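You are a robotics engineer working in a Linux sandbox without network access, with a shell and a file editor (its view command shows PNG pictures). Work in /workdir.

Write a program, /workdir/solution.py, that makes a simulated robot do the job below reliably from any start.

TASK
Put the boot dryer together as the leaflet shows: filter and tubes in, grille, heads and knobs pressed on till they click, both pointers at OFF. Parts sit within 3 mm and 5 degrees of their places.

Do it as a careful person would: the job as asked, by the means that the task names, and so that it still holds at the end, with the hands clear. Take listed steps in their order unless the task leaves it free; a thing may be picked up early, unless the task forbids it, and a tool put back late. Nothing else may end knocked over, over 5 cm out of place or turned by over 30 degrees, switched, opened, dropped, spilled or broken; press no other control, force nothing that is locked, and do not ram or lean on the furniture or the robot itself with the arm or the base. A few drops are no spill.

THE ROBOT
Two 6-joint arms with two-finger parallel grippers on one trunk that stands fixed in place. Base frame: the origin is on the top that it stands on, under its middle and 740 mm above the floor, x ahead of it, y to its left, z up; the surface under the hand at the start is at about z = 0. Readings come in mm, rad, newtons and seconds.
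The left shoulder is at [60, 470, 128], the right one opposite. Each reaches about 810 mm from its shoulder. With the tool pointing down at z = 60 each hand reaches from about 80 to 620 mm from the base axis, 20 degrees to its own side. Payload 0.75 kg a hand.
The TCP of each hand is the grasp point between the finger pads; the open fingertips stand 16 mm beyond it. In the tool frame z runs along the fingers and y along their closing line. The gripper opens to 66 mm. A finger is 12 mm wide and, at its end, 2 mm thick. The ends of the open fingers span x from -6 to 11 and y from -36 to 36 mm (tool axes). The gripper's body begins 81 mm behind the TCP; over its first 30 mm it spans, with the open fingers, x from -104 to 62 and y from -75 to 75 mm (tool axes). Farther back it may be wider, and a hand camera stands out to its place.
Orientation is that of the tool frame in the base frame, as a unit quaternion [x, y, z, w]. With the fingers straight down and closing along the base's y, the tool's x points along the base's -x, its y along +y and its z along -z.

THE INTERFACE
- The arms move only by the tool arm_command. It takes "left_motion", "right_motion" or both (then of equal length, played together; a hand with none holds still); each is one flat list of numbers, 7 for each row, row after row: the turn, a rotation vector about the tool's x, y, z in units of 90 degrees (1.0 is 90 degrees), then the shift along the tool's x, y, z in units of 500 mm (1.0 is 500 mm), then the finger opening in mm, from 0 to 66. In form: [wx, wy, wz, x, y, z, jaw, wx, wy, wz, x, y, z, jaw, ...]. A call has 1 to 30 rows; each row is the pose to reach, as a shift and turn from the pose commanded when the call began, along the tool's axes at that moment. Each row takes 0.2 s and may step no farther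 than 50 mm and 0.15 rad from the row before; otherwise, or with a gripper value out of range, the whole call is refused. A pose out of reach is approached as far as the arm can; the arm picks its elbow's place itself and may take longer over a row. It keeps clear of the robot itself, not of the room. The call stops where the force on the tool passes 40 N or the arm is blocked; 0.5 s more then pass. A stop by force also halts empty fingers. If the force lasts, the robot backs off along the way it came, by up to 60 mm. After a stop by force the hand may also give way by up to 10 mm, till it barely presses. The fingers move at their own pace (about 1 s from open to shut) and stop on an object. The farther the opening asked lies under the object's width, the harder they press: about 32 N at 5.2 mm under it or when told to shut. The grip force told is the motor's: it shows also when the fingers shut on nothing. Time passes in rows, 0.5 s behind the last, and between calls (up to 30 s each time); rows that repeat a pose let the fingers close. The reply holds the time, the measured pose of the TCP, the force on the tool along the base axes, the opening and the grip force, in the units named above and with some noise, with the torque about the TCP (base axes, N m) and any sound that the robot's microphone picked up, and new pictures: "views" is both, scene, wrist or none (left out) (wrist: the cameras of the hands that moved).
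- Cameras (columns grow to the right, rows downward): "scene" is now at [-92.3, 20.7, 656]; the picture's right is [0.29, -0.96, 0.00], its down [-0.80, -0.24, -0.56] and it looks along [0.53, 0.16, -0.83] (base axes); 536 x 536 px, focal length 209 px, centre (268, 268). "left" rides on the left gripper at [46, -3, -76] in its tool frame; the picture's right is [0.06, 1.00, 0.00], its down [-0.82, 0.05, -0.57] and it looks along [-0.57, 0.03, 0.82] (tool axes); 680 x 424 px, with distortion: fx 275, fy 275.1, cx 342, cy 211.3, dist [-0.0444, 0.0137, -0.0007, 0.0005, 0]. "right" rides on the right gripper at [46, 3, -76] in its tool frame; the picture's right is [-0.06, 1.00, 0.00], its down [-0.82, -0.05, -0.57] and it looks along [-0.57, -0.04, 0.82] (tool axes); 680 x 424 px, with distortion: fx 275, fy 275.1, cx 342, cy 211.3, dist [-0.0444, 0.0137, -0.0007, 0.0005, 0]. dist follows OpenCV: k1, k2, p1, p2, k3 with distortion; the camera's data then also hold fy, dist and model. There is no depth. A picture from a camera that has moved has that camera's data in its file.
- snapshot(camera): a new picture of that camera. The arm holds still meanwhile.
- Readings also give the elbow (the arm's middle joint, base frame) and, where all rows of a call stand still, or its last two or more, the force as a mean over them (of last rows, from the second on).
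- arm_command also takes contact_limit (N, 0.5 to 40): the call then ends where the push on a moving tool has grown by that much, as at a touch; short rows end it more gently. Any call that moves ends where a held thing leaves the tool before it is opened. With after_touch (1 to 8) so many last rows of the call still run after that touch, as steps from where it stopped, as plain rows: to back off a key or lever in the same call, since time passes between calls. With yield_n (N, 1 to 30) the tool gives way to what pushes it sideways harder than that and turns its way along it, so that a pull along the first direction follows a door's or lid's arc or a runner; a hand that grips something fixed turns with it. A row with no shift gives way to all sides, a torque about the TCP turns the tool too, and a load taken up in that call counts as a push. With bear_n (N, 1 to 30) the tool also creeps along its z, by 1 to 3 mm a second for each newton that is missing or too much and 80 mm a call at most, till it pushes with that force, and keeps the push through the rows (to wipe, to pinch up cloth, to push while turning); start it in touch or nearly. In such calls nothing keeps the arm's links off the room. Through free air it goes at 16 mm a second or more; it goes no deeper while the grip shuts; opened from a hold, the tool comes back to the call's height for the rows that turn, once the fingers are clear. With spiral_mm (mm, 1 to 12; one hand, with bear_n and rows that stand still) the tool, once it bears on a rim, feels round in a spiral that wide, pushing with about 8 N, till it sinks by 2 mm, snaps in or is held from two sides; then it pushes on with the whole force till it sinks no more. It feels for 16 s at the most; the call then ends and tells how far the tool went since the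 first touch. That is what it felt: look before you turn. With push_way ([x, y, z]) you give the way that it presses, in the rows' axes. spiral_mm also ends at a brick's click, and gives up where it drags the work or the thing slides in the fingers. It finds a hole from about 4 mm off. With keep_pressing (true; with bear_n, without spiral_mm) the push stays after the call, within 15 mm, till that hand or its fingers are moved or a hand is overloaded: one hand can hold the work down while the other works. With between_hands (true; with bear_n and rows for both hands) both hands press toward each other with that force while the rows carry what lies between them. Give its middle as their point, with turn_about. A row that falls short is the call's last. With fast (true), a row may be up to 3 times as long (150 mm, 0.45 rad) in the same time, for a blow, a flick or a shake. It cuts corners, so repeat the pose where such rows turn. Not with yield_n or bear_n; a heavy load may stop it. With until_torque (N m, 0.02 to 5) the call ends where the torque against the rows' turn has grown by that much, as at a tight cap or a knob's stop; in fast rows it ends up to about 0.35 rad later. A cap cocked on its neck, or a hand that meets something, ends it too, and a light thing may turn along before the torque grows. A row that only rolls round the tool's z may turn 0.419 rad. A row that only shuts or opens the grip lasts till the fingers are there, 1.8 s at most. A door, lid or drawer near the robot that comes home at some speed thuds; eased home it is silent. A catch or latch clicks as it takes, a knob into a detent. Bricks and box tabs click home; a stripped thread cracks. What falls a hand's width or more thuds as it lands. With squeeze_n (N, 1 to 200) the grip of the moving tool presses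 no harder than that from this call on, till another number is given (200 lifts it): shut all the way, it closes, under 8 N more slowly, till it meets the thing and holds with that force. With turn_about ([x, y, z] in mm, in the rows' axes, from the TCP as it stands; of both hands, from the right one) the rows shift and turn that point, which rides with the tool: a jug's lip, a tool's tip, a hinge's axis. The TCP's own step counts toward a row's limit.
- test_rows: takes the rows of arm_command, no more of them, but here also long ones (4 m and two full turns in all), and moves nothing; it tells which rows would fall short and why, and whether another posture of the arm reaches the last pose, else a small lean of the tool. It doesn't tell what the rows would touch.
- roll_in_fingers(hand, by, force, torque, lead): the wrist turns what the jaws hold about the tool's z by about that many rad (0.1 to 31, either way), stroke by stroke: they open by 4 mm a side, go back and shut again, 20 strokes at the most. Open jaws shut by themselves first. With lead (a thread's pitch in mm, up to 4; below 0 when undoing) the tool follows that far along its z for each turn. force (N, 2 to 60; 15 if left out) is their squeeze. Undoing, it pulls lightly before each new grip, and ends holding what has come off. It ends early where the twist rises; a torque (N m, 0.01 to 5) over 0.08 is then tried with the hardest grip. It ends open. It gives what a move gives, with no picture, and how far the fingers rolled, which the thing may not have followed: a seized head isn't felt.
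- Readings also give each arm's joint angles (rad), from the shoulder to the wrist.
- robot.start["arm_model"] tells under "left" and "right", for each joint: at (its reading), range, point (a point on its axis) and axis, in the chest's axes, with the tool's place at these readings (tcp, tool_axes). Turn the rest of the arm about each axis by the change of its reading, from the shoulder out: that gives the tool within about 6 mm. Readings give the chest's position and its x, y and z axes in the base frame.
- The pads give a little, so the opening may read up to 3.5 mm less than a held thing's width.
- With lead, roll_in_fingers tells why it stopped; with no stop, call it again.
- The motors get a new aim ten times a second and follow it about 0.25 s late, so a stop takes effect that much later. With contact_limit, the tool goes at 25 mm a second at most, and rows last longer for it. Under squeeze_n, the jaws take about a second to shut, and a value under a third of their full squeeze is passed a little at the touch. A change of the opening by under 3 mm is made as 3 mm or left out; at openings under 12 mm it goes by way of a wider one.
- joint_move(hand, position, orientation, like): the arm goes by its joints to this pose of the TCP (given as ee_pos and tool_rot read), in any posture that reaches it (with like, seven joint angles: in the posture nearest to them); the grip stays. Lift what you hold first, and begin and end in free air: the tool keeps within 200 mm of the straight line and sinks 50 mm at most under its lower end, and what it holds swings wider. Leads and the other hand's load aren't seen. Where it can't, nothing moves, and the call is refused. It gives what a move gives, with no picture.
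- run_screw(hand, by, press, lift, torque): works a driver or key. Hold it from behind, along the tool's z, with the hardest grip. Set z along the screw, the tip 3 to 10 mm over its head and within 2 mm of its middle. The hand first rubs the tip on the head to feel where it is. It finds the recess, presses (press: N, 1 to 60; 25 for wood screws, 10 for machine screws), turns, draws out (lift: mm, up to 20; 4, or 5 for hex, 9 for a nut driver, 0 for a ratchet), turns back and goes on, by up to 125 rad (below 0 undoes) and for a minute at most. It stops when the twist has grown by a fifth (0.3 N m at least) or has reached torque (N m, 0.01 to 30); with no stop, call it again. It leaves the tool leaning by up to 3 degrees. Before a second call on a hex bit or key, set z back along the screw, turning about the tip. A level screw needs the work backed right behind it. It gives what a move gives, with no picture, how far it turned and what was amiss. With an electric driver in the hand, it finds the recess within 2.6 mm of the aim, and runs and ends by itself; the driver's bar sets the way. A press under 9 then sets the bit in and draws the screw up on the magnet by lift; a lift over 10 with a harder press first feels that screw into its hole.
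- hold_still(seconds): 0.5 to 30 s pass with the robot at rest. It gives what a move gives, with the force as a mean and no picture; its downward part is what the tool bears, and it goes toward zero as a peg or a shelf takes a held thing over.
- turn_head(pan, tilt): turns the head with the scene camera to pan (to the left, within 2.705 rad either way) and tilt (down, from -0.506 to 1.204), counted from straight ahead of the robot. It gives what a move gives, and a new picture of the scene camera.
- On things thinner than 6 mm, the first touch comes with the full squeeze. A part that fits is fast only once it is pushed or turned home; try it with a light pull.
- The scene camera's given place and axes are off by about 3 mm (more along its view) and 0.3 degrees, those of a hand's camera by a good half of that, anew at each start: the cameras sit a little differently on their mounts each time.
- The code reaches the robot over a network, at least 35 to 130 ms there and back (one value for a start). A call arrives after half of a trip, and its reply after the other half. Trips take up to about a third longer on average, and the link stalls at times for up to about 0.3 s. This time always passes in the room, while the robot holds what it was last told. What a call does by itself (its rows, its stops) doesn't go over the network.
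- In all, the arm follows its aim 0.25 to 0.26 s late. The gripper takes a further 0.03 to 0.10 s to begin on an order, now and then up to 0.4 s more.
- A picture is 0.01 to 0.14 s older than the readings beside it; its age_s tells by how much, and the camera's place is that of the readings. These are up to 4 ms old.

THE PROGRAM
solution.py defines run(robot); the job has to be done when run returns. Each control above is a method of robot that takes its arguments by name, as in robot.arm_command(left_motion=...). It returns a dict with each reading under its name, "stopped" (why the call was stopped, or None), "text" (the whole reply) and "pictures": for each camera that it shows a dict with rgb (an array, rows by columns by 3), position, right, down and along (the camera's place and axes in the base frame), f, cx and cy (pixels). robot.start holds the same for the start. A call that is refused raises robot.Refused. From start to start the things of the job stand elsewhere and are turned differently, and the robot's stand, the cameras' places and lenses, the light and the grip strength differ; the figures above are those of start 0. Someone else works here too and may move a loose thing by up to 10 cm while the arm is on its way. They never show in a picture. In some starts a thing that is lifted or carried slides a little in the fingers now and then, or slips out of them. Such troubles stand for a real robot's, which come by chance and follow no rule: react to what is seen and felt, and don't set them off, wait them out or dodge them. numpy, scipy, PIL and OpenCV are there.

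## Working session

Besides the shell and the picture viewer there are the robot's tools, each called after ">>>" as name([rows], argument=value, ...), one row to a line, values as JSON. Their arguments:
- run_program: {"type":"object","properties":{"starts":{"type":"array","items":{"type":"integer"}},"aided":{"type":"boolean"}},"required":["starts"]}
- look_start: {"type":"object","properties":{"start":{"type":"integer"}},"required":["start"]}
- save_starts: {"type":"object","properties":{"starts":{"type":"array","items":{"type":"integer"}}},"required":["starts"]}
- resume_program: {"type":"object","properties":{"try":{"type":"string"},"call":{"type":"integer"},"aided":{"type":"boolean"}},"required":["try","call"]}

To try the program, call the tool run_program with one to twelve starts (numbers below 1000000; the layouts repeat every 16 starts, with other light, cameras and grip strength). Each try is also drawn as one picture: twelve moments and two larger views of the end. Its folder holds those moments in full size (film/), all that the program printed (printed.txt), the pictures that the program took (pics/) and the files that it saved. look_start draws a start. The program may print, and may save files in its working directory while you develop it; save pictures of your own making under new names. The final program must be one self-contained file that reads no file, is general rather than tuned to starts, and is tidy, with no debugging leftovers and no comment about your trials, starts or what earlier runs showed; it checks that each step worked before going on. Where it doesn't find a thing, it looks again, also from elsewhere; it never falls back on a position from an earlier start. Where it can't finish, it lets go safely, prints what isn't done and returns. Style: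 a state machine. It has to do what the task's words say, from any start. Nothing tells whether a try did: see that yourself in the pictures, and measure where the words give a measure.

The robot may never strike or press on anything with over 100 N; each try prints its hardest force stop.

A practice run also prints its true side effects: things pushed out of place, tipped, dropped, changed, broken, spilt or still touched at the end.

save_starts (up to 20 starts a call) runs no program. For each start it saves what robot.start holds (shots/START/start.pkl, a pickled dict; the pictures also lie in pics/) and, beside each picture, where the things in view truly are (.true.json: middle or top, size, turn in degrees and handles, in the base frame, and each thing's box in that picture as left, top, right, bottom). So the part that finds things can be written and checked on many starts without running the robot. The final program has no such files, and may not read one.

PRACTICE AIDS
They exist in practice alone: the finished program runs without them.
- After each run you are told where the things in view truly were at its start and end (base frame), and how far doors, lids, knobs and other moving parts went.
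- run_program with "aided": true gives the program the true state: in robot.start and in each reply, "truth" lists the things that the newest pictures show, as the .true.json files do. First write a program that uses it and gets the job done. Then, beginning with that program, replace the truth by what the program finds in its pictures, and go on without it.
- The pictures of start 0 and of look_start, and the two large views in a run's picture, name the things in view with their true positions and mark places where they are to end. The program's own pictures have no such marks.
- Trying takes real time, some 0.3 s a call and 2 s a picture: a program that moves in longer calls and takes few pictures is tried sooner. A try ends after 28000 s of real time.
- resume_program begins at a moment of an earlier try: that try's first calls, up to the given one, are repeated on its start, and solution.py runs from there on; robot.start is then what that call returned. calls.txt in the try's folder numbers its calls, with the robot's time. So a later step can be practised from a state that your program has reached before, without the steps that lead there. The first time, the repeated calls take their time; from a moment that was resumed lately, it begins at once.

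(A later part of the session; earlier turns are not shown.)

```bash
cd /workdir; cat src/e_arm.py
```

```text
# ---------------------------------------------------------------- where the hands truly are

class Calibration:
    """A Kalman filter over the errors of both arms and the poses of the dryer and of the part being watched.

    An arm's errors are its joint offsets, its sag, a shift of its base, its camera's mount, and a rest that
    fades as the hand travels.
    """
    REST = np.array([0.6] * 3 + [0.25 * DEG] * 3)
    ARM = np.r_[0.012, 0.012, 0.02, 0.05, 0.05, 0.05, 0.005, 0.012, 0.012, 0.012, 5, 5, 3, 1.2, 1.2, 1.5,
                0.004, 0.004, 0.004, REST]
    SLOTS = {"left": slice(0, 25), "right": slice(25, 50), "dryer": slice(50, 56), "part": slice(56, 62)}

    def __init__(self):
        self.state = np.zeros(62)
        self.covariance = spread(*self.ARM, *self.ARM, *np.ones(12))
        self.watched = {}

    def true_pose(self, arm, q, errors=None):
        errors = self.state[self.SLOTS[arm.side]] if errors is None else errors
        tool = arm.kinematics.forward(q + self.joint_errors(arm, q, errors))
        return moved(tool, errors[10:13]) @ from_twist(errors[13:19] + errors[19:])

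    @staticmethod
    def joint_errors(arm, q, errors):
        return errors[:6] + np.r_[0, errors[6:10] * arm.kinematics.gravity(q), 0]

    def readings_for(self, arm, pose):
        errors = self.state[self.SLOTS[arm.side]]
        true = q = arm.kinematics.solve(moved(pose @ inverse(from_twist(errors[13:19] + errors[19:])), -errors[10:13]))
        for _ in range(2):
            q = true - self.joint_errors(arm, q, errors)
        return q

    def travelled(self, arm, distance):
        rest = np.arange(62)[self.SLOTS[arm.side]][19:]
        kept = math.exp(-distance / 300)
        self.state[rest] *= kept
        self.covariance[rest] *= kept
        self.covariance[:, rest] *= kept
        self.covariance[rest, rest] += (1 - kept ** 2) * self.REST ** 2

    def forget(self, arm):
        self.reset(arm.side, spread(*self.ARM))

    def watch(self, slot, thing, covariance):
        """Starts afresh on a thing whose pose is known that well."""
        self.watched[slot] = thing
        self.reset(slot, covariance)

    def reset(self, slot, covariance):
        span = self.SLOTS[slot]
        self.state[span] = 0
        self.covariance[span] = 0
        self.covariance[:, span] = 0
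        self.covariance[span, span] = covariance

    def loosen(self, slot, covariance):
        self.covariance[self.SLOTS[slot], self.SLOTS[slot]] += covariance

    def expectation(self, arm, slot):
        """How the errors show as a twist of the watched thing, seen from the hand, and how large that may be."""
        span, pose = self.SLOTS[arm.side], self.watched[slot].pose
        errors = self.state[span]
        back = inverse(pose) @ self.true_pose(arm, arm.q)
        jacobian = np.zeros((6, 62))
        jacobian[:, self.SLOTS[slot]] = np.eye(6)
        jacobian[:, span] = np.array([to_twist(back @ inverse(self.true_pose(arm, arm.q, errors + nudge)) @ pose)
                                      for nudge in np.eye(25) * 1e-4]).T / 1e-4
        return jacobian, jacobian @ self.covariance @ jacobian.T

    def update(self, jacobian, expected, fit):
        gain = self.covariance @ jacobian.T @ inverse(expected)
        self.state += gain @ fit.twist
        self.covariance -= gain @ (expected - fit.covariance) @ gain.T
        self.covariance = (self.covariance + self.covariance.T) / 2
        for slot, thing in self.watched.items():
            thing.pose = thing.pose @ from_twist(self.state[self.SLOTS[slot]])
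            self.state[self.SLOTS[slot]] = 0


# ---------------------------------------------------------------- moving an arm

OPEN = 66.0
PAD = 8.0


class Hindered(Exception):
    """The work can't go on as planned."""


class Slipped(Hindered):
    """The held part has left the fingers."""


class Arm:
    """One arm. Its soft joints trail the command by their sag and by their friction, which both are allowed for."""
    SAG = np.array([0, 0.008, 0, 0, 0.004, 0])
    FRICTION = np.array([0.0025, 0.008, 0.005, 0.001, 0.002, 0.002])
    STIFFNESS = np.array([270, 270, 270, 90, 90, 90]) * 1000.0

    def __init__(self, robot, side, calibration):
        self.robot, self.side, self.calibration = robot, side, calibration
        start = robot.start
        self.kinematics = Kinematics(start["arm_model"][side], np.round(start["chest position"]))
        self.q = None
        self.read(start)
        self.command = self.reading.copy()
        self.drag = np.zeros(6)
        self.jaw = min(self.gap, OPEN)
        self.clicked = self.calibrated = False
        self.rest = self.kinematics.solve(shift(300, self.kinematics.shoulder[1] * 1.1, 350) @ spin(1, math.pi))
        self.view = View(start["pictures"][side])
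        self.mount = inverse(self.reading) @ self.view.pose

    def read(self, reply):
        side, before = self.side, self.q
        self.reading = make_pose(Rotation.from_quat(reply[side + "_tool_rot"]).as_matrix(), reply[side + "_ee_pos"])
        self.q = self.kinematics.solve(self.reading)
        self.gap = reply[side + "_finger_gap"]
        self.force = np.array(reply[side + "_contact_force"])
        if before is not None:
            self.calibration.travelled(self, 1 + np.abs(self.q - before) @ (300, 300, 300, 100, 100, 50))

    @property
    def pose(self):
        return self.calibration.true_pose(self, self.q)

    @property
    def parked(self):
        return np.abs(self.q - self.rest).max() < 0.2

    def play(self, poses, **options):
        """Commands the poses, one for each row, in the readings' own frame."""
        for first in range(0, len(poses), 30):
            batch, rows = poses[first:first + 30], []
            for pose in batch:
                twist = to_twist(inverse(self.command) @ pose)
                rows += [*(twist[3:] / (math.pi / 2)), *(twist[:3] / 500), self.jaw]
            reply = self.robot.arm_command(**{self.side + "_motion": [float(value) for value in rows]}, **options)
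            self.read(reply)
            self.clicked |= any("snap" in line for line in reply["text"].splitlines() if line.startswith("heard"))
            for change in np.diff(self.kinematics.solve(np.array([self.command, *batch])), axis=0):
                self.drag = np.clip(self.drag + change, -self.FRICTION, self.FRICTION)
            self.command = self.reading.copy() if "now the measured one" in reply["text"] else batch[-1]
            if reply["stopped"] and "left the tool" in reply["stopped"]:
                raise Slipped("the part slipped out of the fingers")
            if reply["stopped"] and not options.get("bear_n"):
                raise Hindered(f"the {self.side} arm was stopped: {reply['stopped']}")

    def glide(self, goal, step=20.0, rest=1):
        """Takes the command along a straight line."""
        twist = to_twist(inverse(self.command) @ goal)
        count = max(1, math.ceil(max(np.linalg.norm(twist[:3]) / step, np.linalg.norm(twist[3:]) / 0.1)))
        self.play([self.command @ from_twist(twist * (row + 1) / count) for row in range(count)] + [goal] * rest)

    def travel(self, route):
        """Runs through joint readings on straight lines in joint space, easing in and out at each."""
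        poses, start = [], self.kinematics.solve(self.command)
        for goal in route:
            goal, count = goal - self.SAG + self.FRICTION * np.sign(goal - start), 1
            while True:
                share = np.linspace(0, 1, count + 1)
                share -= 0.6 * np.sin(2 * math.pi * share) / (2 * math.pi)
                leg = self.kinematics.forward(start + share[:, None] * (goal - start))
                steps = inverse(leg[:-1]) @ leg[1:]
                if (np.linalg.norm(steps[:, :3, 3], axis=1).max() < 40 and np.abs(goal - start).max() / count < 0.12
                        and Rotation.from_matrix(steps[:, :3, :3]).magnitude().max() < 0.14):
                    break
                count += 1
            poses += [*leg[1:], leg[-1]]
            start = goal
        self.play(poses)

    def trail_toward(self, pose):
        """How far the joints will trail their command on the way to a true pose."""
        way = self.calibration.readings_for(self, pose) - self.q
        turnover = (self.FRICTION * np.sign(way) - self.drag) * np.minimum(np.abs(way) / 0.005, 1)
        return self.kinematics.solve(self.command) - self.q + turnover

    def move(self, pose, step=20.0):
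        """Moves through free air to a true pose."""
        self.glide(self.kinematics.forward(self.calibration.readings_for(self, pose) + self.trail_toward(pose)), step)

    def settle(self, pose, point, across, tries=5):
        """Moves to a true pose and corrects till a point of the tool's frame is that near its place, sideways."""
        for _ in range(tries):
            self.move(pose)
            miss = apply(self.pose, point) - apply(pose, point)
            if np.hypot(*miss[:2]) < across and abs(miss[2]) < 1.5:
                break

    def push(self, pose, trail, force):
        """Aims at a true pose with the trail of free air, and leans on the joints so that the pads press straight down."""
        goal = self.calibration.readings_for(self, pose)
        heights = (self.kinematics.forward(goal + 1e-4 * np.eye(7, 6, -1)) @ (0, 0, PAD, 1))[:, 2]
        torque = -force * (heights[1:] - heights[0]) / 1e-4
        self.glide(self.kinematics.forward(goal + trail + torque / self.STIFFNESS), step=6)

    def relax(self):
        """Takes the command back to where the arm is, so that it presses on nothing."""
        self.glide(self.kinematics.forward(self.q - self.SAG), step=8)
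        self.drag[:] = 0

    def set_jaw(self, opening):
        self.jaw = opening
        self.play([self.command])

    def look(self):
        self.view = view = View(self.robot.snapshot(camera=self.side)["pictures"][self.side])
        self.reading = view.pose @ inverse(self.mount)
        self.q = self.kinematics.solve(self.reading)
        view.pose = self.pose @ self.mount
        view.cover_fingers(self.mount, self.gap)
        return view
```

```bash
cd /workdir; cat src/c_vision.py src/d_finding.py
```

```text
# ---------------------------------------------------------------- pictures

FINGER_OUTLINE = np.array([[10.5, -0.3, 17.5], [10.5, 3, 17.5], [22.5, 28, -39], [25, 28, -46], [25, 90, -46],
                           [-24, 90, -62], [-22, 0.8, -60], [-2, -0.3, 12]])


class View:
    """A picture with its lens. Its pose is the camera's: x to the right, y down, z along the view."""

    def __init__(self, picture):
        self.rgb = cv2.GaussianBlur(np.asarray(picture["rgb"], np.float32), (0, 0), 0.6)
        self.size = np.array(self.rgb.shape[1::-1])
        self.focal = np.array([picture["f"], picture.get("fy", picture["f"])])
        self.centre = np.array([picture["cx"], picture["cy"]])
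        self.lens = np.array(picture.get("dist", np.zeros(5)))
        axes = Rotation.from_matrix(np.array([picture["right"], picture["down"], picture["along"]]).T)
        self.pose = make_pose(axes.as_matrix(), picture["position"])
        self.covered = np.zeros(self.rgb.shape[:2], np.uint8)
        self.blockers = []

    def pixels(self, points):
        """Projects points that are given in the camera's frame."""
        flat = np.clip(points[..., :2] / np.maximum(points[..., 2:], 1.0), -4, 4)
        x, y = flat[..., 0], flat[..., 1]
        k1, k2, p1, p2 = self.lens[:4]
        square = np.minimum(x * x + y * y, 2.5)
        radial = 1 + k1 * square + k2 * square ** 2
        bent = np.stack([x * radial + 2 * p1 * x * y + p2 * (square + 2 * x * x),
                         y * radial + 2 * p2 * x * y + p1 * (square + 2 * y * y)], -1)
        return bent * self.focal + self.centre

    def project(self, points):
        return self.pixels(apply(inverse(self.pose), points))

    def cover_fingers(self, mount, gap):
        for side in (-1, 1):
            outline = (FINGER_OUTLINE + (0, gap / 2, 0)) * (1, side, 1)
            dense = np.vstack([np.linspace(a, b, 8) for a, b in zip(outline, np.roll(outline, -1, 0))])
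            cv2.fillPoly(self.covered, [np.round(self.pixels(apply(inverse(mount), dense))).astype(np.int32)], 1)
        self.covered = cv2.dilate(self.covered, np.ones((9, 9), np.uint8))

    def hull(self, points):
        """A mask of the pixels that the convex hull of the points fills."""
        local = apply(inverse(self.pose), points)
        mask = np.zeros_like(self.covered)
        if (local[:, 2] > 20).sum() > 2:
            cv2.fillConvexPoly(mask, cv2.convexHull(np.round(self.pixels(local[local[:, 2] > 20])).astype(np.int32)), 1)
        return mask

    def lookup(self, image, pixels):
        index = np.clip(np.round(pixels).astype(int), 0, self.size - 1)
        return image[index[..., 1], index[..., 0]]

    def sample(self, image, pixels):
        grid = pixels.reshape(len(pixels), -1, 2).astype(np.float32)
        values = cv2.remap(image, grid[..., 0], grid[..., 1], cv2.INTER_LINEAR, borderMode=cv2.BORDER_REPLICATE)
        return values.reshape(pixels.shape[:-1] + image.shape[2:])

    def shows(self, pixels):
        inside = ((pixels > 3) & (pixels < self.size - 4)).all(-1)
        return inside & (self.lookup(self.covered, pixels) == 0)


def hidden_by(solids, points, eye, growth):
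    """Which points lie behind one of the upright cylinders (x, y, radius, bottom, top), seen from the eye."""
    ray = eye - points
    rise = np.where(np.abs(ray[:, 2]) < 1e-6, 1e-6, ray[:, 2])
    run = np.maximum((ray[:, :2] ** 2).sum(1), 1e-9)
    hidden = np.zeros(len(points), bool)
    for x, y, radius, bottom, top in solids:
        ends = np.sort([(bottom - growth - points[:, 2]) / rise, (top + growth - points[:, 2]) / rise], 0)
        offset = points[:, :2] - (x, y)
        first, last = np.maximum(ends[0], 0), np.minimum(ends[1], 1)
        share = np.clip(-(offset * ray[:, :2]).sum(1) / run, first, np.maximum(first, last))
        hidden |= (first < last) & (np.linalg.norm(offset + share[:, None] * ray[:, :2], axis=1) < radius + growth)
    return hidden


def in_sight(view, thing, points):
    """Which of the points, given in the base frame, no other known thing hides."""
    clear = np.ones(len(points), bool)
    for other in view.blockers:
        if other is not thing:
            local = inverse(other.pose)
            own, eye = apply(local, points), apply(local, view.pose[:3, 3])
            clear &= ~hidden_by(other.kind.solids, own, eye, 1.0)
            if other.kind is HOUSING:
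                clear &= ~HOUSING.hides(own, eye)
    return clear


class Outline:
    """The visible edges of a thing at a trial pose, as they fall into a picture."""

    def __init__(self, view, thing, pose):
        local = inverse(view.pose) @ pose
        eye = inverse(local)[:3, 3]
        edges = thing.kind.edges(eye)
        edges = edges[~hidden_by(thing.kind.solids, edges[:, :3], eye, -0.05)]
        pixels = view.pixels(apply(local, edges[:, :3]))
        edges = edges[view.shows(pixels) & in_sight(view, thing, apply(pose, edges[:, :3]))]
        points = edges[:, :3]
        self.pixels = view.pixels(apply(local, points))

        def flow(directions):
            return (view.pixels(apply(local, points + 0.01 * directions)) - self.pixels) / 0.01

        self.along = unit(flow(edges[:, 3:6]))
        self.normal = self.along[:, ::-1] * (-1, 1)
        self.polarity = np.sign((flow(edges[:, 6:]) * self.normal).sum(1))
        self.flow = np.stack([flow(axis) for axis in np.eye(3)]
                             + [flow(np.cross(axis, points) / 100) * 100 for axis in np.eye(3)], -1)

    def strength(self, steps):
        """How strong an edge of the expected sort each colour step across the outline is."""
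        polarity = self.polarity.reshape((-1,) + (1,) * (steps.ndim - 2))
        return np.where(polarity == 0, np.sqrt((steps ** 2).mean(-1)), np.maximum(polarity * steps.mean(-1), 0))

    def profiles(self, view, reach):
        """The edge strength on a short line across each sample, in half pixels."""
        offsets = np.arange(-reach - 1, reach + 1.1, 0.5)
        line = self.pixels[:, None] + self.normal[:, None] * offsets[:, None]
        colours = sum(view.sample(view.rgb, line + aside * self.along[:, None]) for aside in (-1, 0, 1)) / 3
        strength = self.strength(colours[:, 2:] - colours[:, :-2])
        return offsets[1:-1], strength * view.shows(line[:, 1:-1])


@dataclass
class Fit:
    twist: np.ndarray
    covariance: np.ndarray
    matched: float
    count: int
    score: float


def rough_poses(view, thing, covariance):
    """A few twists within the uncertainty that lay the thing's outline on edges of the picture."""
    outline = Outline(view, thing, thing.pose)
    if len(outline.pixels) < 12:
        return []
    root = np.linalg.cholesky(covariance)
    doubt = np.sqrt(((outline.flow @ root) ** 2).sum((1, 2)).mean())
    starts = [np.zeros(6)]
    if doubt < 2:
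        return starts
    smooth = cv2.GaussianBlur(view.rgb, (0, 0), min(2.2, 0.7 + doubt / 8))
    slopes = [cv2.Sobel(smooth, -1, *order) / 8 * (view.covered == 0)[..., None] for order in ((1, 0), (0, 1))]
    random = np.random.default_rng(0)

    def rate(draws):
        pixels = outline.pixels[:, None] + np.einsum("nij,kj->nki", outline.flow, draws @ root.T)
        steps = sum(view.lookup(slopes[i], pixels) * outline.normal[:, i, None, None] for i in (0, 1))
        strength = outline.strength(steps)
        return (strength / (strength + 2.5)).mean(0) - 0.002 * (draws ** 2).sum(1)

    draws = random.normal(size=(int(min(5000, 400 + 12 * doubt ** 2)), 6)) * 1.4
    rating = rate(draws)
    for _ in range(3):
        best = draws[rating.argmax()]
        for scale in (4, 2):
            near = best + random.normal(size=(120, 6)) * min(0.7, scale / doubt)
            near[0] = best
            best = near[rate(near).argmax()]
        starts.append(root @ best)
        apart = np.abs(outline.flow[::6] @ root @ (draws - best).T).max(1).mean(0)
        rating[apart < 4] = -1
    return starts


def refine_pose(view, thing, covariance, twist):
    prior = inverse(covariance)
    for width in (2.5, 1.2, 0.7):
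        outline = Outline(view, thing, thing.pose @ from_twist(twist))
        count = len(outline.pixels)
        if count < 12:
            return None
        offsets, strength = outline.profiles(view, math.ceil(2.5 * width))
        before, middle, after = strength[:, :-2], strength[:, 1:-1], strength[:, 2:]
        peaks = np.where((middle >= before) & (middle > after) & (middle > 1.5), middle / (middle + 5), 0)
        places = offsets[1:-1] + 0.25 * (before - after) / np.minimum(before - 2 * middle + after, -1e-6)
        jacobian = np.einsum("ni,nij->nj", outline.normal, outline.flow)
        step, rows = np.zeros(6), np.arange(count)
        for _ in range(5):
            misses = np.where(peaks > 0, places, 99) - (jacobian @ step)[:, None]
            support = peaks / (1 + (misses / width) ** 2) ** 2
            chosen = support.argmax(1)
            weight, miss = support[rows, chosen], misses[rows, chosen]
            information = jacobian.T @ (jacobian * weight[:, None])
            step += np.linalg.solve(information + prior, jacobian.T @ (weight * miss) - prior @ (twist + step))
        twist = to_twist(from_twist(twist) @ from_twist(step))
    matched = float(((np.abs(miss) < 0.8) & (peaks[rows, chosen] > 0.3)).mean())
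    score = (weight.sum() - 0.5 * twist @ prior @ twist) / (count + 20)
    return Fit(twist, inverse(information + prior), matched, count, score)


def fit_thing(view, thing, covariance):
    """The twist that takes the thing's pose to where the picture shows it, or None if it is out of view."""
    fits = [refine_pose(view, thing, covariance, start) for start in rough_poses(view, thing, covariance)]
    return max((fit for fit in fits if fit), key=lambda fit: fit.score, default=None)


def pointer_angle(view, knob):
    """The way that the stripe on a knob points, in the knob's frame, or None if it doesn't show."""
    def green(angles, along, across):
        points = np.c_[grid(along, across), np.full(len(along) * len(across), knob.kind.height + 0.4)]
        pixels = view.project(apply(knob.pose, points @ spin(2, -angles)[:, :3, :3]))
        return view.sample(view.rgb, pixels)[..., 1] * (1 if knob.kind.colour == "red" else -1)

    angles, along, across = np.arange(0, 360, 2) * DEG, np.linspace(5.5, 13, 12), np.linspace(-3.5, 3.5, 29)
    rays = green(angles, along, [-1, 0, 1]).mean(1)
    plain, angle = np.median(rays), angles[rays.argmax()]
    if rays.max() - plain < 20:
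        return None
    stripe = green(np.array([angle]), along, across).reshape(len(along), -1) - plain
    weight = np.maximum(stripe - 0.4 * stripe.max(1, keepdims=True), 1e-6)
    return angle + math.atan(np.polyfit(along, weight @ across / weight.sum(1), 1)[0])


# ---------------------------------------------------------------- finding things

def ramp(values, start, end):
    return np.clip((values - start) / (end - start), 0, 1)


def spots_round(centre, reach, step, heights=(0,)):
    """Spots (x, y, z, heading, pitch) within reach of the centre."""
    span = np.arange(-reach, reach + 1, step)
    spots = grid(span, span, heights, [0], [0])
    return spots[np.hypot(*spots.T[:2]) <= reach] + (*centre, 0, 0, 0)


def placed(spots):
    poses = spin(2, spots[:, 3]) @ spin(1, spots[:, 4])
    poses[:, :3, 3] = spots[:, :3]
    return poses


def peaks(rate, spots, steps, count):
    """Up to that many spots that are rated best in their neighbourhoods, with their ratings."""
    if not len(spots):
        return
    ratings = np.concatenate([rate(batch) for batch in np.array_split(spots, 1 + len(spots) // 4000)])
    nudges = np.unique(grid(*[(-step, 0, step) for step in steps]), axis=0)
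    for _ in range(count):
        if ratings.max() < 0.3:
            return
        near = np.hypot(*(spots[:, :2] - spots[ratings.argmax(), :2]).T) < 3 * steps[0]
        best = spots[near][np.argsort(-ratings[near])[:8]]
        ratings[near] = 0
        for scale in (0.6, 0.4, 0.25, 0.12):
            trials = best[:, None] + nudges * scale
            finer = rate(trials.reshape(-1, 5)).reshape(len(best), -1)
            best = trials[np.arange(len(best)), finer.argmax(1)]
        yield best[finer.max(1).argmax()], finer.max()


def spine(kind, poses):
    """Points along a part's axis."""
    return poses[..., None, :3, 3] + poses[..., None, :3, 2] * np.linspace(0.25, 0.7, 3)[:, None] * kind.height


def doubt_about(part, aside, turn):
    """The covariance of a part's pose. One that stands or lies flat can only slide and swing."""
    free = 1.0 if abs(math.sin(2 * lean(part.pose))) > 0.1 else 0.12
    middle = shift(*(part.pose @ part.kind.middle)[:3, 3])
    return carried_over(spread(aside, aside, free * aside, free * turn, free * turn, turn), inverse(part.pose) @ middle)


def support(points, dryer):
    """The height of what lies under each point: the dryer's deck or the table."""
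    own = apply(inverse(dryer.pose), points)[..., :2]
    return np.where(((own > HOUSING.LOW[:2]) & (own < HOUSING.HIGH[:2])).all(-1), HOUSING.DECK, 0.0)


def silhouette(view, thing):
    if thing.kind is LEAFLET:
        return view.hull(apply(thing.pose, LEAFLET.sheet([-215, 215], [-5, 310])))
    return np.max([view.hull(apply(thing.pose, np.vstack([circle(x, y, radius + 1.5, z, 16)[:, :3] for z in heights])))
                   for x, y, radius, *heights in thing.kind.solids], 0)


class Finder:
    """Finds things in a picture by their outlines and by how their colours stand out from the table's."""
    TABLE = grid(np.arange(-50, 560, 12), np.arange(-350, 500, 12), [0])

    def __init__(self, view, known):
        self.view = view
        view.blockers = list(known)
        self.taken = np.max([view.covered] + [silhouette(view, thing) for thing in known], 0)
        self.dryer = next((thing for thing in known if thing.kind is HOUSING), None)
        housing = deck = np.zeros_like(self.taken)
        if self.dryer:
            corners = apply(self.dryer.pose, grid(*zip(HOUSING.LOW - 3, HOUSING.HIGH + 3)))
            housing, deck = view.hull(corners), view.hull(corners[1::2]) & (self.taken == 0)

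        red, green, blue = np.moveaxis(np.log((view.rgb + 8) / (330 - view.rgb)), -1, 0)
        self.over_deck = green - (np.median(green[deck > 0]) if deck.any() else 0)
        tones = np.stack([blue - red, green - (red + blue) / 2, green], -1)
        pixels = view.project(self.TABLE)
        pixels = pixels[view.shows(pixels) & (view.lookup(self.taken | housing, pixels) == 0)]
        tones -= np.median(view.lookup(tones, pixels) if len(pixels) else tones.reshape(-1, 3), 0)
        plain = np.float32((np.abs(tones) < (0.15, 0.06, 0.7)).all(-1) & (self.taken | housing == 0))[..., None]
        tones -= cv2.GaussianBlur(tones * plain, (0, 0), 20) / (cv2.GaussianBlur(plain, (0, 0), 20)[..., None] + 0.02)
        self.tones = tones * np.float32((2, 2, 1))

        cool, green, light = np.moveaxis(tones, -1, 0)
        neutral = ramp(cool, 0.07, 0.2) * ramp(cool, 1.25, 1.0) * ramp(green, 0.25, 0.12)
        self.maps = {"white": neutral * np.where(housing, ramp(self.over_deck, 0.1, 0.45), ramp(light, -1.5, -1.0)),
                     "black": neutral * np.where(housing, ramp(self.over_deck, -0.3, -0.6), ramp(light, -0.35, -0.65)),
                     "grey": neutral * ramp(cool, 0.35, 0.5) * ramp(light - cool, -0.4, -0.65),
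                     "paper": neutral * (1 - housing),
                     "blue": ramp(cool, 0.8, 1.2) * ramp(green, 0.25, 0.1),
                     "teal": ramp(cool, 0.5, 0.9) * ramp(green, 0.12, 0.28),
                     "red": ramp(cool, -0.2, -0.5) * ramp(green, -0.25, -0.5),
                     "orange": ramp(cool, -0.1, -0.3) * ramp(green, -0.6, -0.4)}

    def claim(self, thing):
        """Takes a thing's pixels out of the search for others."""
        self.taken |= silhouette(self.view, thing)
        self.view.blockers.append(thing)

    def share(self, colour, pixels, unknown):
        """The mean likeness to a colour over each row of pixels. Those that tell nothing count less, as unknown."""
        free = self.view.shows(pixels) & (self.view.lookup(self.taken, pixels) == 0)
        return np.average(np.where(free, self.view.lookup(self.maps[colour], pixels), unknown), -1, 0.4 + 0.6 * free)

    def contrast(self, first, second):
        step = np.linalg.norm(self.view.lookup(self.tones, first) - self.view.lookup(self.tones, second), axis=-1)
        return np.where(self.view.shows(first) & self.view.shows(second), step / (step + 0.25), 0.3)

    def darkness(self, spots, around):
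        light = [self.view.lookup(self.tones[..., 2], pixels).mean(-1) for pixels in (spots, around)]
        return np.where(self.view.shows(spots).all(-1), ramp(light[1] - light[0], 0, 0.7), 0.3)

    def vacant(self, seat):
        """Whether the black mouth of the collar round a tube's seat shows."""
        pixels = self.view.project(apply(seat, circle(0, 0, 6, 21, 4)[:, :3]))
        return self.view.shows(pixels).all() and self.view.lookup(self.over_deck, pixels).mean() < -1.0

    def marks(self, poses, points):
        return self.view.project(np.einsum("nij,kj->nki", poses[:, :3, :3], points) + poses[:, None, :3, 3])

    def rate_dryer(self, poses):
        rim = np.vstack([grid(np.linspace(-140, 140, 7), [-90, 86]), grid([-160, 160], np.linspace(-70, 70, 4))])
        out = np.sign(rim) * (np.abs(rim) > (150, 80))
        deck = self.share("grey", self.marks(poses, np.c_[rim - 8 * out, np.full(len(rim), 66)]), 0.6)
        beyond = np.minimum(*[self.share("grey", self.marks(poses, np.c_[rim + 8 * out, np.full(len(rim), z)])[..., None, :], 0.3)
                              for z in (0, 66)])
        plain = self.marks(poses, np.array([(x, y, 66) for x in (-110, 110) for y in (-70, 60)]))
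        sockets = [self.darkness(self.marks(poses, circle(x, y, inner - 8, top - 4, 4)[:, :3]), plain)
                   for x, y, _, inner, top in HOUSING.COLLARS[:4]]
        return 0.7 * (deck - beyond.mean(1)) + 0.3 * np.mean(sockets, 0)

    def rate_leaflet(self, poses):
        inner, outer = ([LEAFLET.sheet([-210 - by, 210 + by], np.linspace(20, 290, 8)),
                         LEAFLET.sheet(np.linspace(-190, 190, 8), [-by, 306 + by])] for by in (-7, 7))
        inner, outer = self.marks(poses, np.vstack(inner)), self.marks(poses, np.vstack(outer))
        panel = self.darkness(self.marks(poses, LEAFLET.sheet([45, 105, 165], [50, 75])),
                              self.marks(poses, LEAFLET.sheet([-170, -20, 195], [50, 75])))
        facing = ((self.view.pose[:3, 3] - poses[:, :3, 3]) * poses[:, :3, 1]).sum(1) < 0
        return facing * (0.4 * self.share("paper", inner, 0.7) - 0.2 * self.share("paper", outer, 0.4)
                         + 0.5 * self.contrast(inner, outer).mean(1) + 0.2 * panel)

    def rate_part(self, kind, poses):
        view, axis = self.view, poses[:, None, :3, 2]
        sight = view.pose[:3, 3] - (poses[:, None, :3, 3] + axis * kind.height / 2)
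        margin = np.maximum(1.5 * np.linalg.norm(sight, axis=-1, keepdims=True) / view.focal[0], 2.5)
        sight = unit(sight)
        across = unit(np.cross(axis, sight) + 1e-6 * poses[:, None, :3, 0])
        along, steep = np.cross(sight, across), (axis * sight).sum(-1, keepdims=True)
        arc = np.linspace(0, math.pi, 7)[1:-1]
        sides = np.linspace(0.12, 0.88, 2 + int(kind.height // 20)) * kind.height
        angles = np.r_[arc, -arc, 0 * sides, 0 * sides + math.pi][:, None]
        heights = np.r_[0 * arc + kind.height, 0 * arc, sides, sides][:, None]
        radii = np.interp(heights, *np.array(kind.profile).T[::-1])
        middle = poses[:, None, :3, 3] + axis * heights
        rim = middle + radii * (np.cos(angles) * across + np.sin(angles) * np.abs(steep) * along)
        out = unit(np.cos(angles) * np.maximum(np.abs(steep), 0.3) * across + np.sin(angles) * along)
        inner, outer = view.project(rim - margin * out), view.project(rim + margin * out)
        core = view.project(poses[:, None, :3, 3] + axis * sides[:, None])
        fill = self.share(kind.colour, np.concatenate([inner, core], 1), 0.5)
        rating = fill * (0.6 + 0.5 * self.contrast(inner, outer).mean(1)) - 0.4 * self.share(kind.colour, outer, 0.2)
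        if kind.bore:
            mouth = self.darkness(self.marks(poses, circle(0, 0, 2, kind.height, 3)[:, :3]), core)
            rating += np.where(axis[:, 0, 2] > 0.5, 0.3 * (mouth - 0.7), 0)
        return rating

    def sharpness(self, points):
        """The pixels to a millimetre with which each point shows; none where it is hidden."""
        view, eye, local = self.view, self.view.pose[:3, 3], inverse(self.dryer.pose)
        pixels = view.project(points)
        free = view.shows(pixels) & (view.lookup(self.taken, pixels) == 0)
        free[free] = ~HOUSING.hides(apply(local, points[free]), apply(local, eye))
        return free * view.focal[0] / np.linalg.norm(points - eye, axis=-1)

    def best_pose(self, rate, places, headings, least):
        spots = (places[:, None] + np.outer(headings, (0, 0, 0, 1, 0))).reshape(-1, 5)
        spot, rating = max(peaks(lambda spots: rate(placed(spots)), spots, (16, 16, 0, 8 * DEG, 0), 6),
                           key=lambda peak: peak[1], default=(None, 0))
        return placed(spot[None])[0] if rating > least else None

    def find_dryer(self, centre, reach, headings):
        """The dryer's pose, or None."""
        places = spots_round(centre, reach, 16)
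        grey = self.share("grey", self.view.project(places[:, None, :3] + HOUSING.DECK * UP), 0) > 0.3
        pose = self.best_pose(self.rate_dryer, places[grey], headings, 0.4)
        if pose is not None:
            fit = fit_thing(self.view, Thing(HOUSING, pose), spread(5, 5, 0.1, 0.001, 0.001, 0.025))
            if fit and fit.matched > 0.55:
                return pose @ from_twist(fit.twist)
        return None

    def find_leaflet(self, centre, reach):
        """The leaflet's pose, or None."""
        return self.best_pose(self.rate_leaflet, spots_round(centre, reach, 16), np.arange(0, 360, 8) * DEG, 0.68)


class PartSearch:
    """Finds parts that stand or lie on the table or the deck. Several pictures also show parts that lean."""
    MIDDLE, REACH = (200, 0), 620

    def __init__(self, views, known):
        self.finders = [Finder(view, known) for view in views]

    def pooled(self, points, value):
        """For each row of points, the mean of value(finder, rows) over the pictures, by how sharply they show it."""
        total, weights = np.zeros(len(points)), np.full(len(points), 1e-6)
        for finder in self.finders:
            weight = finder.sharpness(points).mean(1)
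            rows = np.flatnonzero(weight)
            if len(rows):
                total[rows] += weight[rows] * value(finder, rows)
                weights += weight
        return total / weights

    def rate(self, kind, poses):
        return self.pooled(spine(kind, poses), lambda finder, rows: finder.rate_part(kind, poses[rows]))

    def edge_score(self, part):
        def score(finder, _):
            fit = refine_pose(finder.view, part, doubt_about(part, 2, 0.02), np.zeros(6))
            return fit.score if fit else 0

        return self.pooled(spine(part.kind, part.pose[None]), score)[0]

    def postures(self, kind):
        """For each way to rest: places of the part's middle, its turns (heading, pitch), search steps and a handicap."""
        places = spots_round(self.MIDDLE, self.REACH, 7)
        places[:, 2] = support(places[:, :3], self.finders[0].dryer)
        yield places + (0, 0, kind.height / 2, 0, 0), grid([0], [0]), (7, 7, 0, 0, 0), 0.0
        yield places + (0, 0, kind.radius, 0, 0), grid(np.arange(0, 180, 12), [90]), (7, 7, 0, 12 * DEG, 0), 0.05
        if len(self.finders) > 1:
            places = spots_round(self.MIDDLE, self.REACH, 12, np.arange(kind.radius, 150, 12))
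            yield places, grid(np.arange(0, 360, 30), (30, 55, 78)), (10, 10, 10, 25 * DEG, 20 * DEG), 0.12

    def proposals(self, kind):
        """Parts of a kind that may be there by their colour, each with the score of its edges."""
        def poses(spots):
            return placed(spots) @ inverse(kind.middle)

        for places, turns, steps, handicap in self.postures(kind):
            middles = places[:, None, :3]
            likeness = self.pooled(middles, lambda finder, rows: finder.share(
                kind.colour, finder.view.project(middles[rows]), 0))
            places = places[likeness > (0.6 if steps[2] else 0.3)]
            spots = (places[:, None] + np.c_[np.zeros((len(turns), 3)), turns * DEG]).reshape(-1, 5)
            for spot, _ in peaks(lambda spots: self.rate(kind, poses(spots)), spots, steps, 5):
                for pose in poses(spot[None]) @ np.array([np.eye(4), kind.flip]):
                    part = Thing(kind, pose)
                    yield part, self.edge_score(part) - handicap - 0.15 * (lean(pose) > 170 * DEG)

    def find(self, kinds, least):
        """Those of the wanted parts that show well enough, the best match first."""
        wanted, found = list(kinds), []
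        trials = [trial for kind in dict.fromkeys(kinds) for trial in self.proposals(kind)]
        while trials:
            ratings = [edges + self.rate(part.kind, part.pose[None])[0] for part, edges in trials]
            if max(ratings) < least:
                break
            part = trials[np.argmax(ratings)][0]
            part.rating = max(ratings)
            found.append(part)
            wanted.remove(part.kind)
            for finder in self.finders:
                finder.claim(part)
            trials = [trial for trial in trials if trial[0].kind in wanted]
        return found
```

```bash
cd /workdir; cat src/f_plan.py src/g_bench.py
```

```text
# ---------------------------------------------------------------- planning

POST = (np.array([0.0, 0.0, 0.0]), np.array([-160.0, 0.0, 640.0]), 28.0)
POST_FOOT = (0, 0, 50, -10, 12)


def hand_balls(gap):
    """Balls (x, y, z, radius) that cover the hand. The camera guides the fingertips, so they need less room."""
    finger = [(x, gap / 2 + y, z, radius) for y, z, radius, xs in (
        (1, 15, -3, (-5, 10)), (4, 2, -1, (-5, 9)), (8, -14, 5, (-7, 9)), (14, -32, 13, (-8, 10)),
        (22, -55, 21, (-4, 4))) for x in xs]
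    body = [(x, y, -96, 15) for x in (-50, -18, 15, 47) for y in (-60, -30, 0, 30, 60)]
    body += [(-89, y, -96, 15) for y in (-30, 0, 30)] + [(46, 0, -84, 14)]
    wrist = [(0, 0, -135, 48), (-60, 0, -135, 40), (0, 0, -190, 50)]
    return np.array(finger + [(x, -y, z, radius) for x, y, z, radius in finger] + body + wrist, float)


def part_balls(kind, pose):
    angles = np.arange(8) * math.pi / 4
    heights = np.linspace(3, kind.height - 3, 2 + int(kind.height // 35))
    points = [((kind.radius - 3) * math.cos(a), (kind.radius - 3) * math.sin(a), z) for a in angles for z in heights]
    return np.c_[apply(pose, points), np.full(len(points), 4.0)]


def box_distance(excess):
    return np.linalg.norm(np.maximum(excess, 0), axis=-1) + np.minimum(excess.max(-1), 0)


def cylinder_distance(points, x, y, radius, bottom, top):
    return box_distance(np.stack([np.hypot(points[..., 0] - x, points[..., 1] - y) - radius,
                                  np.abs(points[..., 2] - (bottom + top) / 2) - (top - bottom) / 2], -1))


def rod_distance(points, start, end, radius):
    axis = end - start
    share = np.clip(((points - start) * axis).sum(-1) / (axis ** 2).sum(-1), 0, 1)
    return np.linalg.norm(points - start - share[..., None] * axis, axis=-1) - radius


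def thing_distance(points, thing):
    own = apply(inverse(thing.pose), points)
    if thing.kind is LEAFLET:
        return LEAFLET.distance(own)
    if thing.kind is HOUSING:
        box = box_distance(np.abs(own - (HOUSING.LOW + HOUSING.HIGH) / 2) - (HOUSING.HIGH - HOUSING.LOW) / 2)
        return np.min([box] + [cylinder_distance(own, *solid) for solid in HOUSING.solids + HOUSING.SHAFTS], 0)
    return cylinder_distance(own, 0, 0, thing.kind.radius, 0, thing.kind.height)


def grip_pose(kind, tilt, tips):
    """The tool's pose in a part's frame, leaning toward x, with the fingertips that far above the part's bottom."""
    overhang = (16 - PAD) * math.cos(tilt) + max(11 * math.sin(tilt), -6 * math.sin(tilt))
    return shift(z=tips + overhang) @ spin(1, math.pi - tilt) @ shift(z=-PAD)


def opening_for(kind):
    return min(OPEN, 2 * kind.radius + 12)


@dataclass
class Grasp:
    """An arm and its tool's pose in the frame of the part to be picked up, or a stack of such poses."""
    arm: Arm
    tool: np.ndarray
    cost: float


class Planner:
    """Finds grasps and routes that keep the arms clear of everything known. It works with true joint angles."""
    ROOM = 5.0
    STANDOFF = 70.0
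    TILTS = np.array([10, 20, 0, 30, 37, 44, 50, 57, -12, 65, -25, 75, 90, -40, -55, -70, -90]) * DEG
    BEARINGS = np.arange(30) * 12 * DEG

    def __init__(self, arms, things):
        self.arms, self.things = arms, things
        self.floor = 0.0
        self.random = np.random.default_rng(0)

    def clearance(self, arm, q, gap, load=None, between=None, without=(), parked=False):
        """The least room round the arm for each of a stack of joint vectors.

        The load is a set of balls in the tool's frame; the thing named by between may lie between the fingers.
        """
        elbow, wrist, tool = arm.kinematics.frames(q)
        shoulder, elbow, wrist = arm.kinematics.shoulder, elbow[:, None, :3, 3], wrist[:, None, :3, 3]
        balls = hand_balls(gap) if load is None else np.vstack([hand_balls(gap), load])
        hand = np.einsum("nij,kj->nki", tool[:, :3, :3], balls[:, :3]) + tool[:, None, :3, 3]
        shares = np.linspace(0.2, 1, 6)[:, None]
        points = np.concatenate([hand, shoulder + shares * (elbow - shoulder), wrist + shares * (elbow - wrist)], 1)
        radii = np.r_[balls[:, 3], np.full(12, 42.0)]

        room = np.min([points[..., 2], rod_distance(points, *POST), cylinder_distance(points, *POST_FOOT)], 0)
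        for thing in self.things:
            if thing not in without:
                distance = thing_distance(points, thing)
                if thing is between:
                    distance[:, :20] = np.inf
                room = np.minimum(room, distance)
        for other in self.arms:
            if other is not arm:
                joints = other.kinematics.frames(other.rest if parked else other.kinematics.solve(other.pose))
                corners = [other.kinematics.shoulder] + [frame[:3, 3] for frame in joints]
                for start, end, radius in zip(corners, corners[1:], (55, 55, 110)):
                    room = np.minimum(room, rod_distance(points, start, end, radius))
        own = np.min([cylinder_distance(hand, *shoulder[:2], 112, -10, 14), rod_distance(hand, shoulder, elbow, 45),
                      cylinder_distance(hand, *shoulder[:2], 78, -10, 90), hand[..., 2] - self.floor], 0)
        room[:, :len(balls)] = np.minimum(room[:, :len(balls)], own)
        return (room - radii).min(1)

    def rate(self, arm, tracks, gap, slack=0.0, **options):
        """The cost of each track (a short run of tool poses); infinite where the arm can't follow it freely."""
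        q = arm.kinematics.solve(tracks)
        margin = arm.kinematics.margin(q).min(1)
        good = (margin > -0.015 * slack) & (np.abs(np.diff(q, axis=1)).max((1, 2), initial=0) < 0.9)
        cost = np.full(len(tracks), np.inf)
        if good.any():
            q, margin = q[good], margin[good]
            room = self.clearance(arm, q.reshape(-1, 6), gap, parked=True, **options).reshape(len(q), -1).min(1)
            strain = 4 * np.maximum(0.3 - margin, 0) + 0.5 * np.abs(q[..., 3]).max(1) + 0.1 * np.abs(q[..., 5]).max(1)
            cost[good] = np.where(room > self.ROOM - slack, 30 / np.clip(room, 1, 25) + strain, np.inf)
        return cost

    def pick_costs(self, arm, part, tools):
        poses = part.pose @ tools
        tracks = np.stack([poses @ shift(z=-self.STANDOFF), poses @ shift(z=-30), poses, moved(poses, (0, 0, 45))], 1)
        level, cost = np.abs(poses[:, 2, 1]) < 0.12, np.full(len(tools), np.inf)
        cost[level] = self.rate(arm, tracks[level], OPEN, between=part)
        return cost

    def place_costs(self, arm, part, goal, tools, slack=0.0):
        poses = moved(goal, part.kind.proud * UP) @ tools
        tracks = np.stack([moved(poses, (0, 0, 65)), moved(poses, (0, 0, 30)), poses, poses @ shift(z=-50)], 1)
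        level, cost = np.abs(poses[:, 2, 1]) < 0.2, np.full(len(tools), np.inf)
        cost[level] = self.rate(arm, tracks[level], opening_for(part.kind), slack, without=(part,))
        return cost

    def holds(self, kind, by_foot=False):
        """The ways to hold a kind of part, each from all sides."""
        holds, end = [], kind.flip if by_foot else np.eye(4)
        for tilt, arm, tips in itertools.product(self.TILTS, self.arms, kind.grips):
            tool = grip_pose(kind, tilt, tips)
            foot_unseen = unit(inverse(tool @ arm.mount)[:3, 3])[2] < math.cos(37 * DEG)
            cost = 1.5 * abs(tilt - 15 * DEG) + 1.5 * (tilt < 0) + 2.5 * foot_unseen
            holds.append(Grasp(arm, end @ spin(2, self.BEARINGS) @ tool, cost))
        return holds

    def misturn(self, part):
        """What it costs for a part to arrive turned by each of the bearings."""
        return np.abs(wrap(self.BEARINGS)) * 4 + 3 * (self.BEARINGS > 0) if part.aimed else 0 * self.BEARINGS

    def grasp(self, part, goal, holds=None):
        """The best grasp that takes the part to the goal, or None."""
        best = Grasp(None, None, np.inf)
        for hold in self.holds(part.kind) if holds is None else holds:
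            cost = hold.cost + (self.pick_costs(hold.arm, part, hold.tool) if hold.cost + 2.4 < best.cost else np.inf)
            if np.min(cost) + 1.2 < best.cost:
                placing = self.place_costs(hold.arm, part, goal, hold.tool)
                cost += [(np.roll(placing, -side) + self.misturn(part)).min() for side in range(len(placing))]
                if cost.min() < best.cost:
                    best = Grasp(hold.arm, hold.tool[cost.argmin()], cost.min())
        return best if best.arm else None

    def arrival(self, arm, part, goal, tool):
        """The turn about its axis with which the held part is best set down at the goal, or None."""
        turns = spin(2, self.BEARINGS)
        cost = self.place_costs(arm, part, goal, turns @ tool, slack=3.0) + self.misturn(part)
        return turns[cost.argmin()] if cost.min() < np.inf else None

    def rests(self, part):
        """Poses at free spots of the table where the part may be put aside, standing ones first."""
        spots = grid(np.arange(130, 460, 30), np.arange(-330, 340, 30), [20])
        room = np.min([thing_distance(spots, thing) for thing in self.things if thing is not part]
                      + [rod_distance(spots, *POST)]
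                      + [cylinder_distance(spots, *arm.kinematics.shoulder[:2], 140, 0, 90) for arm in self.arms], 0)
        worth, chosen = np.minimum(room, 130) - 0.1 * np.linalg.norm(spots - part.pose[:3, 3], axis=1), []
        for index in np.argsort(-worth):
            if room[index] > part.kind.radius + 35 and all(np.linalg.norm(spots[index] - spots[i]) > 85 for i in chosen):
                chosen.append(index)
        standing = [shift(*spots[index, :2]) for index in chosen[:8]]
        lying = shift(z=part.kind.radius) @ spin(1, math.pi / 2) @ inverse(part.kind.middle)
        return standing + [shift(*spots[index, :2]) @ spin(2, angle) @ lying
                           for index in chosen[:4] if room[index] > part.kind.height / 2 + 30
                           for angle in np.arange(8) * math.pi / 4]

    def relay(self, part, goal=None):
        """A grasp and a rest on the table for the part, best one from which it can go on to the goal; or None."""
        holds, start = self.holds(part.kind), part.pose
        takes = [hold for hold in holds + self.holds(part.kind, by_foot=True)
                 if self.pick_costs(hold.arm, part, hold.tool).min() < np.inf]
        gives = [hold for hold in holds
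                 if goal is not None and self.place_costs(hold.arm, part, goal, hold.tool).min() < np.inf]
        better = None
        for rest in self.rests(part):
            grasp = self.grasp(part, rest, takes)
            if grasp:
                part.pose = rest
                onward = goal is None or self.grasp(part, goal, gives)
                part.pose = start
                if onward:
                    return grasp, rest
                if not better and lean(rest) < lean(start) - 0.2:
                    better = grasp, rest
        return better

    def route(self, arm, goal, gap, load=None, without=()):
        """Joint readings that lead to the tool pose with room to spare, or None."""
        start, end = arm.kinematics.solve(arm.pose), arm.kinematics.solve(goal)
        ends = arm.kinematics.forward(np.array([start, end]))[:, :3, 3]
        snug = self.clearance(arm, np.array([start, end]), gap, load, without=without)

        def cost(first, last):
            reach = np.abs(last - first) @ (550, 550, 400, 150, 200, 100)
            q = np.linspace(first, last, 3 + int(reach / 25))
            away = np.linalg.norm(arm.kinematics.forward(q)[:, None, :3, 3] - ends, axis=-1)
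            needed = np.minimum((snug - 4 + 0.25 * np.maximum(away - 15, 0)).min(1), 28)
            return reach + 150 if (self.clearance(arm, q, gap, load, without=without) > needed).all() else np.inf

        if cost(start, end) < np.inf:
            return [arm.calibration.readings_for(arm, goal)]
        exits, entries = [(0.0, start)], [(0.0, end)]
        for attempt in range(8):
            for anchor, found, other in ((start, exits, end), (end, entries, start)):
                for via in self.detours(arm, anchor, other, attempt):
                    found.append((cost(anchor, via), via))
                found[:] = sorted((item for item in found if item[0] < np.inf), key=lambda item: item[0])
            pairs = sorted(((a + b + np.abs(p - r) @ (550, 550, 400, 150, 200, 100), i, j)
                            for i, (a, p) in enumerate(exits) for j, (b, r) in enumerate(entries)))
            tried = pairs[:40] + [pairs[k] for k in np.sort(self.random.choice(len(pairs), min(60, len(pairs)), False))]
            for _, i, j in tried:
                if cost(exits[i][1], entries[j][1]) < np.inf:
                    vias = [exits[i][1]] * (i > 0) + [entries[j][1]] * (j > 0) + [end]
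                    return [arm.calibration.readings_for(arm, arm.kinematics.forward(via)) for via in vias]
        return None

    def detours(self, arm, anchor, other, attempt):
        """Postures above the anchor, straight up at first and then scattered."""
        pose = arm.kinematics.forward(anchor)
        if attempt == 0:
            vias = arm.kinematics.solve(np.array([moved(pose, (0, 0, rise)) for rise in (40, 80, 130, 190, 260)]))
        else:
            vias = anchor + self.random.uniform(0, 0.6, (14, 1)) * (other - anchor)
            vias += self.random.normal((0, -0.3, 0, 0, 0, 0), (0.1, 0.2, 0.25, 0.1, 0.2, 0.1), (14, 6)) \
                * (0.7 + 0.2 * attempt)
        return vias[arm.kinematics.margin(vias) > 0]


# ---------------------------------------------------------------- what is on the table

@dataclass(eq=False)
class Step:
    """A part to be put in: its seat on its host, and how far above the seat it first meets the host."""
    kind: Kind
    seat: np.ndarray
    entry: float
    below: "Step" = None
    part: Thing = None
    sits: np.ndarray = None


def leaflet_steps():
    deck = HOUSING.DECK
    glove_tubes = [Step(GLOVE_TUBE, shift(x, 3, deck), 22) for x in (-124, 124)]
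    boot_tubes = [Step(BOOT_TUBE, shift(x, 43, deck), 22) for x in (-60, 60)]
    return [Step(FILTER, shift(0, -38, deck), 12), Step(GRILLE, shift(0, -38, deck), 22),
            Step(HEAT_KNOB, shift(-68, -48, deck), 15), Step(TIMER_KNOB, shift(68, -48, deck), 15),
            *glove_tubes, *boot_tubes,
            *[Step(GLOVE_HEAD, shift(z=94.4), 15.6, tube) for tube in glove_tubes],
            *[Step(BOOT_HEAD, shift(z=149.2), 15.8, tube) for tube in boot_tubes]]


def ball_points(balls):
    balls = np.array(balls, float)
    return (balls[:, None, :3] + balls[:, None, 3:] * unit(grid(*[(-1, 0, 1)] * 3))).reshape(-1, 3)


class Bench:
    """What is known of the things on the table, kept up to date from the pictures."""
    SURE, LIKELY = 1.15, 0.95

    def __init__(self, robot, arms, calibration):
        self.robot, self.arms, self.calibration = robot, arms, calibration
        self.steps = leaflet_steps()
        self.missing = [step.kind for step in self.steps]
        self.things = []
        self.dryer = self.leaflet = self.held = None

    @property
    def loose(self):
        placed_already = [self.dryer, self.leaflet, self.held] + [step.part for step in self.steps]
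        return [thing for thing in self.things if thing not in placed_already]

    def host(self, step):
        return step.below.part if step.below else self.dryer

    def goal(self, step):
        return self.host(step).pose @ step.seat

    def follow_dryer(self):
        for step in self.steps:
            if step.part:
                step.part.pose = self.goal(step) @ step.sits

    def lose(self, part):
        self.things.remove(part)
        self.missing.append(part.kind)
        for step in self.steps:
            if step.part is part:
                step.part = None

    def mask_robot(self, view, looking=None):
        pieces = [circle(0, 0, 56, 0)[:, :3], ball_points([(*POST[1] * share, 21) for share in np.linspace(0, 0.85, 8)])]
        for arm in self.arms:
            x, y, _ = shoulder = arm.kinematics.shoulder
            pieces += [np.vstack([circle(x, y, radius, z)[:, :3] for radius, z in ((118, 0), (118, 14), (80, 120))]),
                       grid([x - 250, x - 60], [y - 70, y + 70], [0, 40])]
            elbow, wrist, tool = arm.kinematics.frames(arm.kinematics.solve(arm.pose))
            pieces.append(ball_points([(*shoulder, 50), (*elbow[:3, 3], 90)]))
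            if arm is not looking:
                hand = hand_balls(arm.gap)
                hand = np.c_[apply(tool, hand[:, :3]), np.maximum(hand[:, 3], 4) + 8]
                fore = [(*elbow[:3, 3], 55), (*wrist[:3, 3], 55)]
                pieces += [ball_points(balls) for balls in (fore, hand[:10], hand[10:20], hand[20:])]
        for piece in pieces:
            view.covered |= view.hull(piece)
        return view

    def scene(self):
        return self.mask_robot(View(self.robot.snapshot(camera="scene")["pictures"]["scene"]))

    def dryer_stayed(self, view):
        """False if the picture shows that the dryer isn't where it is thought to be."""
        view.blockers = self.things
        fit = fit_thing(view, self.dryer, spread(3, 3, 0.1, 0.001, 0.001, 0.012))
        return not fit or fit.count < 80 or (fit.matched > 0.55 and np.linalg.norm(fit.twist[:2]) < 7)

    def find_fixtures(self, view):
        """Looks for the dryer and the leaflet where they aren't known or have moved; tells whether both are known."""
        if not self.dryer:
            pose = Finder(view, []).find_dryer(PartSearch.MIDDLE, PartSearch.REACH, np.arange(0, 360, 8) * DEG)
            if pose is None:
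                return False
            self.dryer = Thing(HOUSING, pose)
            self.things.append(self.dryer)
            self.calibration.watch("dryer", self.dryer, spread(1, 1, 0.1, 0.001, 0.001, 0.006))
        elif not self.dryer_stayed(view):
            before = self.dryer.pose
            pose = Finder(view, []).find_dryer(before[:2, 3], 160, heading(before) + np.arange(-48, 49, 8) * DEG)
            if pose is None:
                return False
            self.dryer.pose = pose
            self.calibration.watch("dryer", self.dryer, spread(2.5, 2.5, 0.1, 0.001, 0.001, 0.012))
            self.follow_dryer()
        if not self.leaflet:
            pose = Finder(view, [self.dryer]).find_leaflet(self.dryer.pose[:2, 3], 400)
            if pose is None:
                return False
            self.leaflet = Thing(LEAFLET, pose)
            self.things.append(self.leaflet)
        return True

    def shows(self, view, part):
        """False if the picture shows that the part isn't where it is thought to be."""
        finder = Finder(view, [thing for thing in self.things if thing is not part])
        finder.taken, core = cv2.dilate(finder.taken, None), spine(part.kind, part.pose)
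        likeness = view.lookup(cv2.dilate(finder.maps[part.kind.colour], None), view.project(core))
        return (likeness[finder.sharpness(core) > 0] > 0.3).all()

    def review(self, view):
        """Counts the parts that have gone from their places as missing."""
        finder = Finder(view, [self.dryer])
        gone = [step for step in self.steps if step.part and step.kind.bore and finder.vacant(self.goal(step))]
        gone += [step for step in self.steps if step.part and step.below in gone]
        for part in [step.part for step in gone] + [part for part in self.loose if not self.shows(view, part)]:
            self.lose(part)

    def search(self, views, least):
        """Looks for the missing parts, and again with what has been found out of the way."""
        found = PartSearch(views, self.things).find(self.missing, least) if self.missing else []
        for part in found:
            self.missing.remove(part.kind)
            self.things.append(part)
        if found:
            self.search(views, least)

    def observe(self, arm, view, slot):
        """Corrects the arm's errors and a watched thing's pose by a picture from the hand.

        It tells whether the thing shows in its place, and gives None if too little of that place is in view.
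        """
        view.blockers, view.pose = self.things, arm.pose @ arm.mount
        jacobian, expected = self.calibration.expectation(arm, slot)
        fit = fit_thing(view, self.calibration.watched[slot], expected)
        if not fit or fit.count < 40:
            return None
        if fit.matched < 0.5:
            return False
        self.calibration.update(jacobian, expected, fit)
        view.pose = arm.pose @ arm.mount
        return True
```

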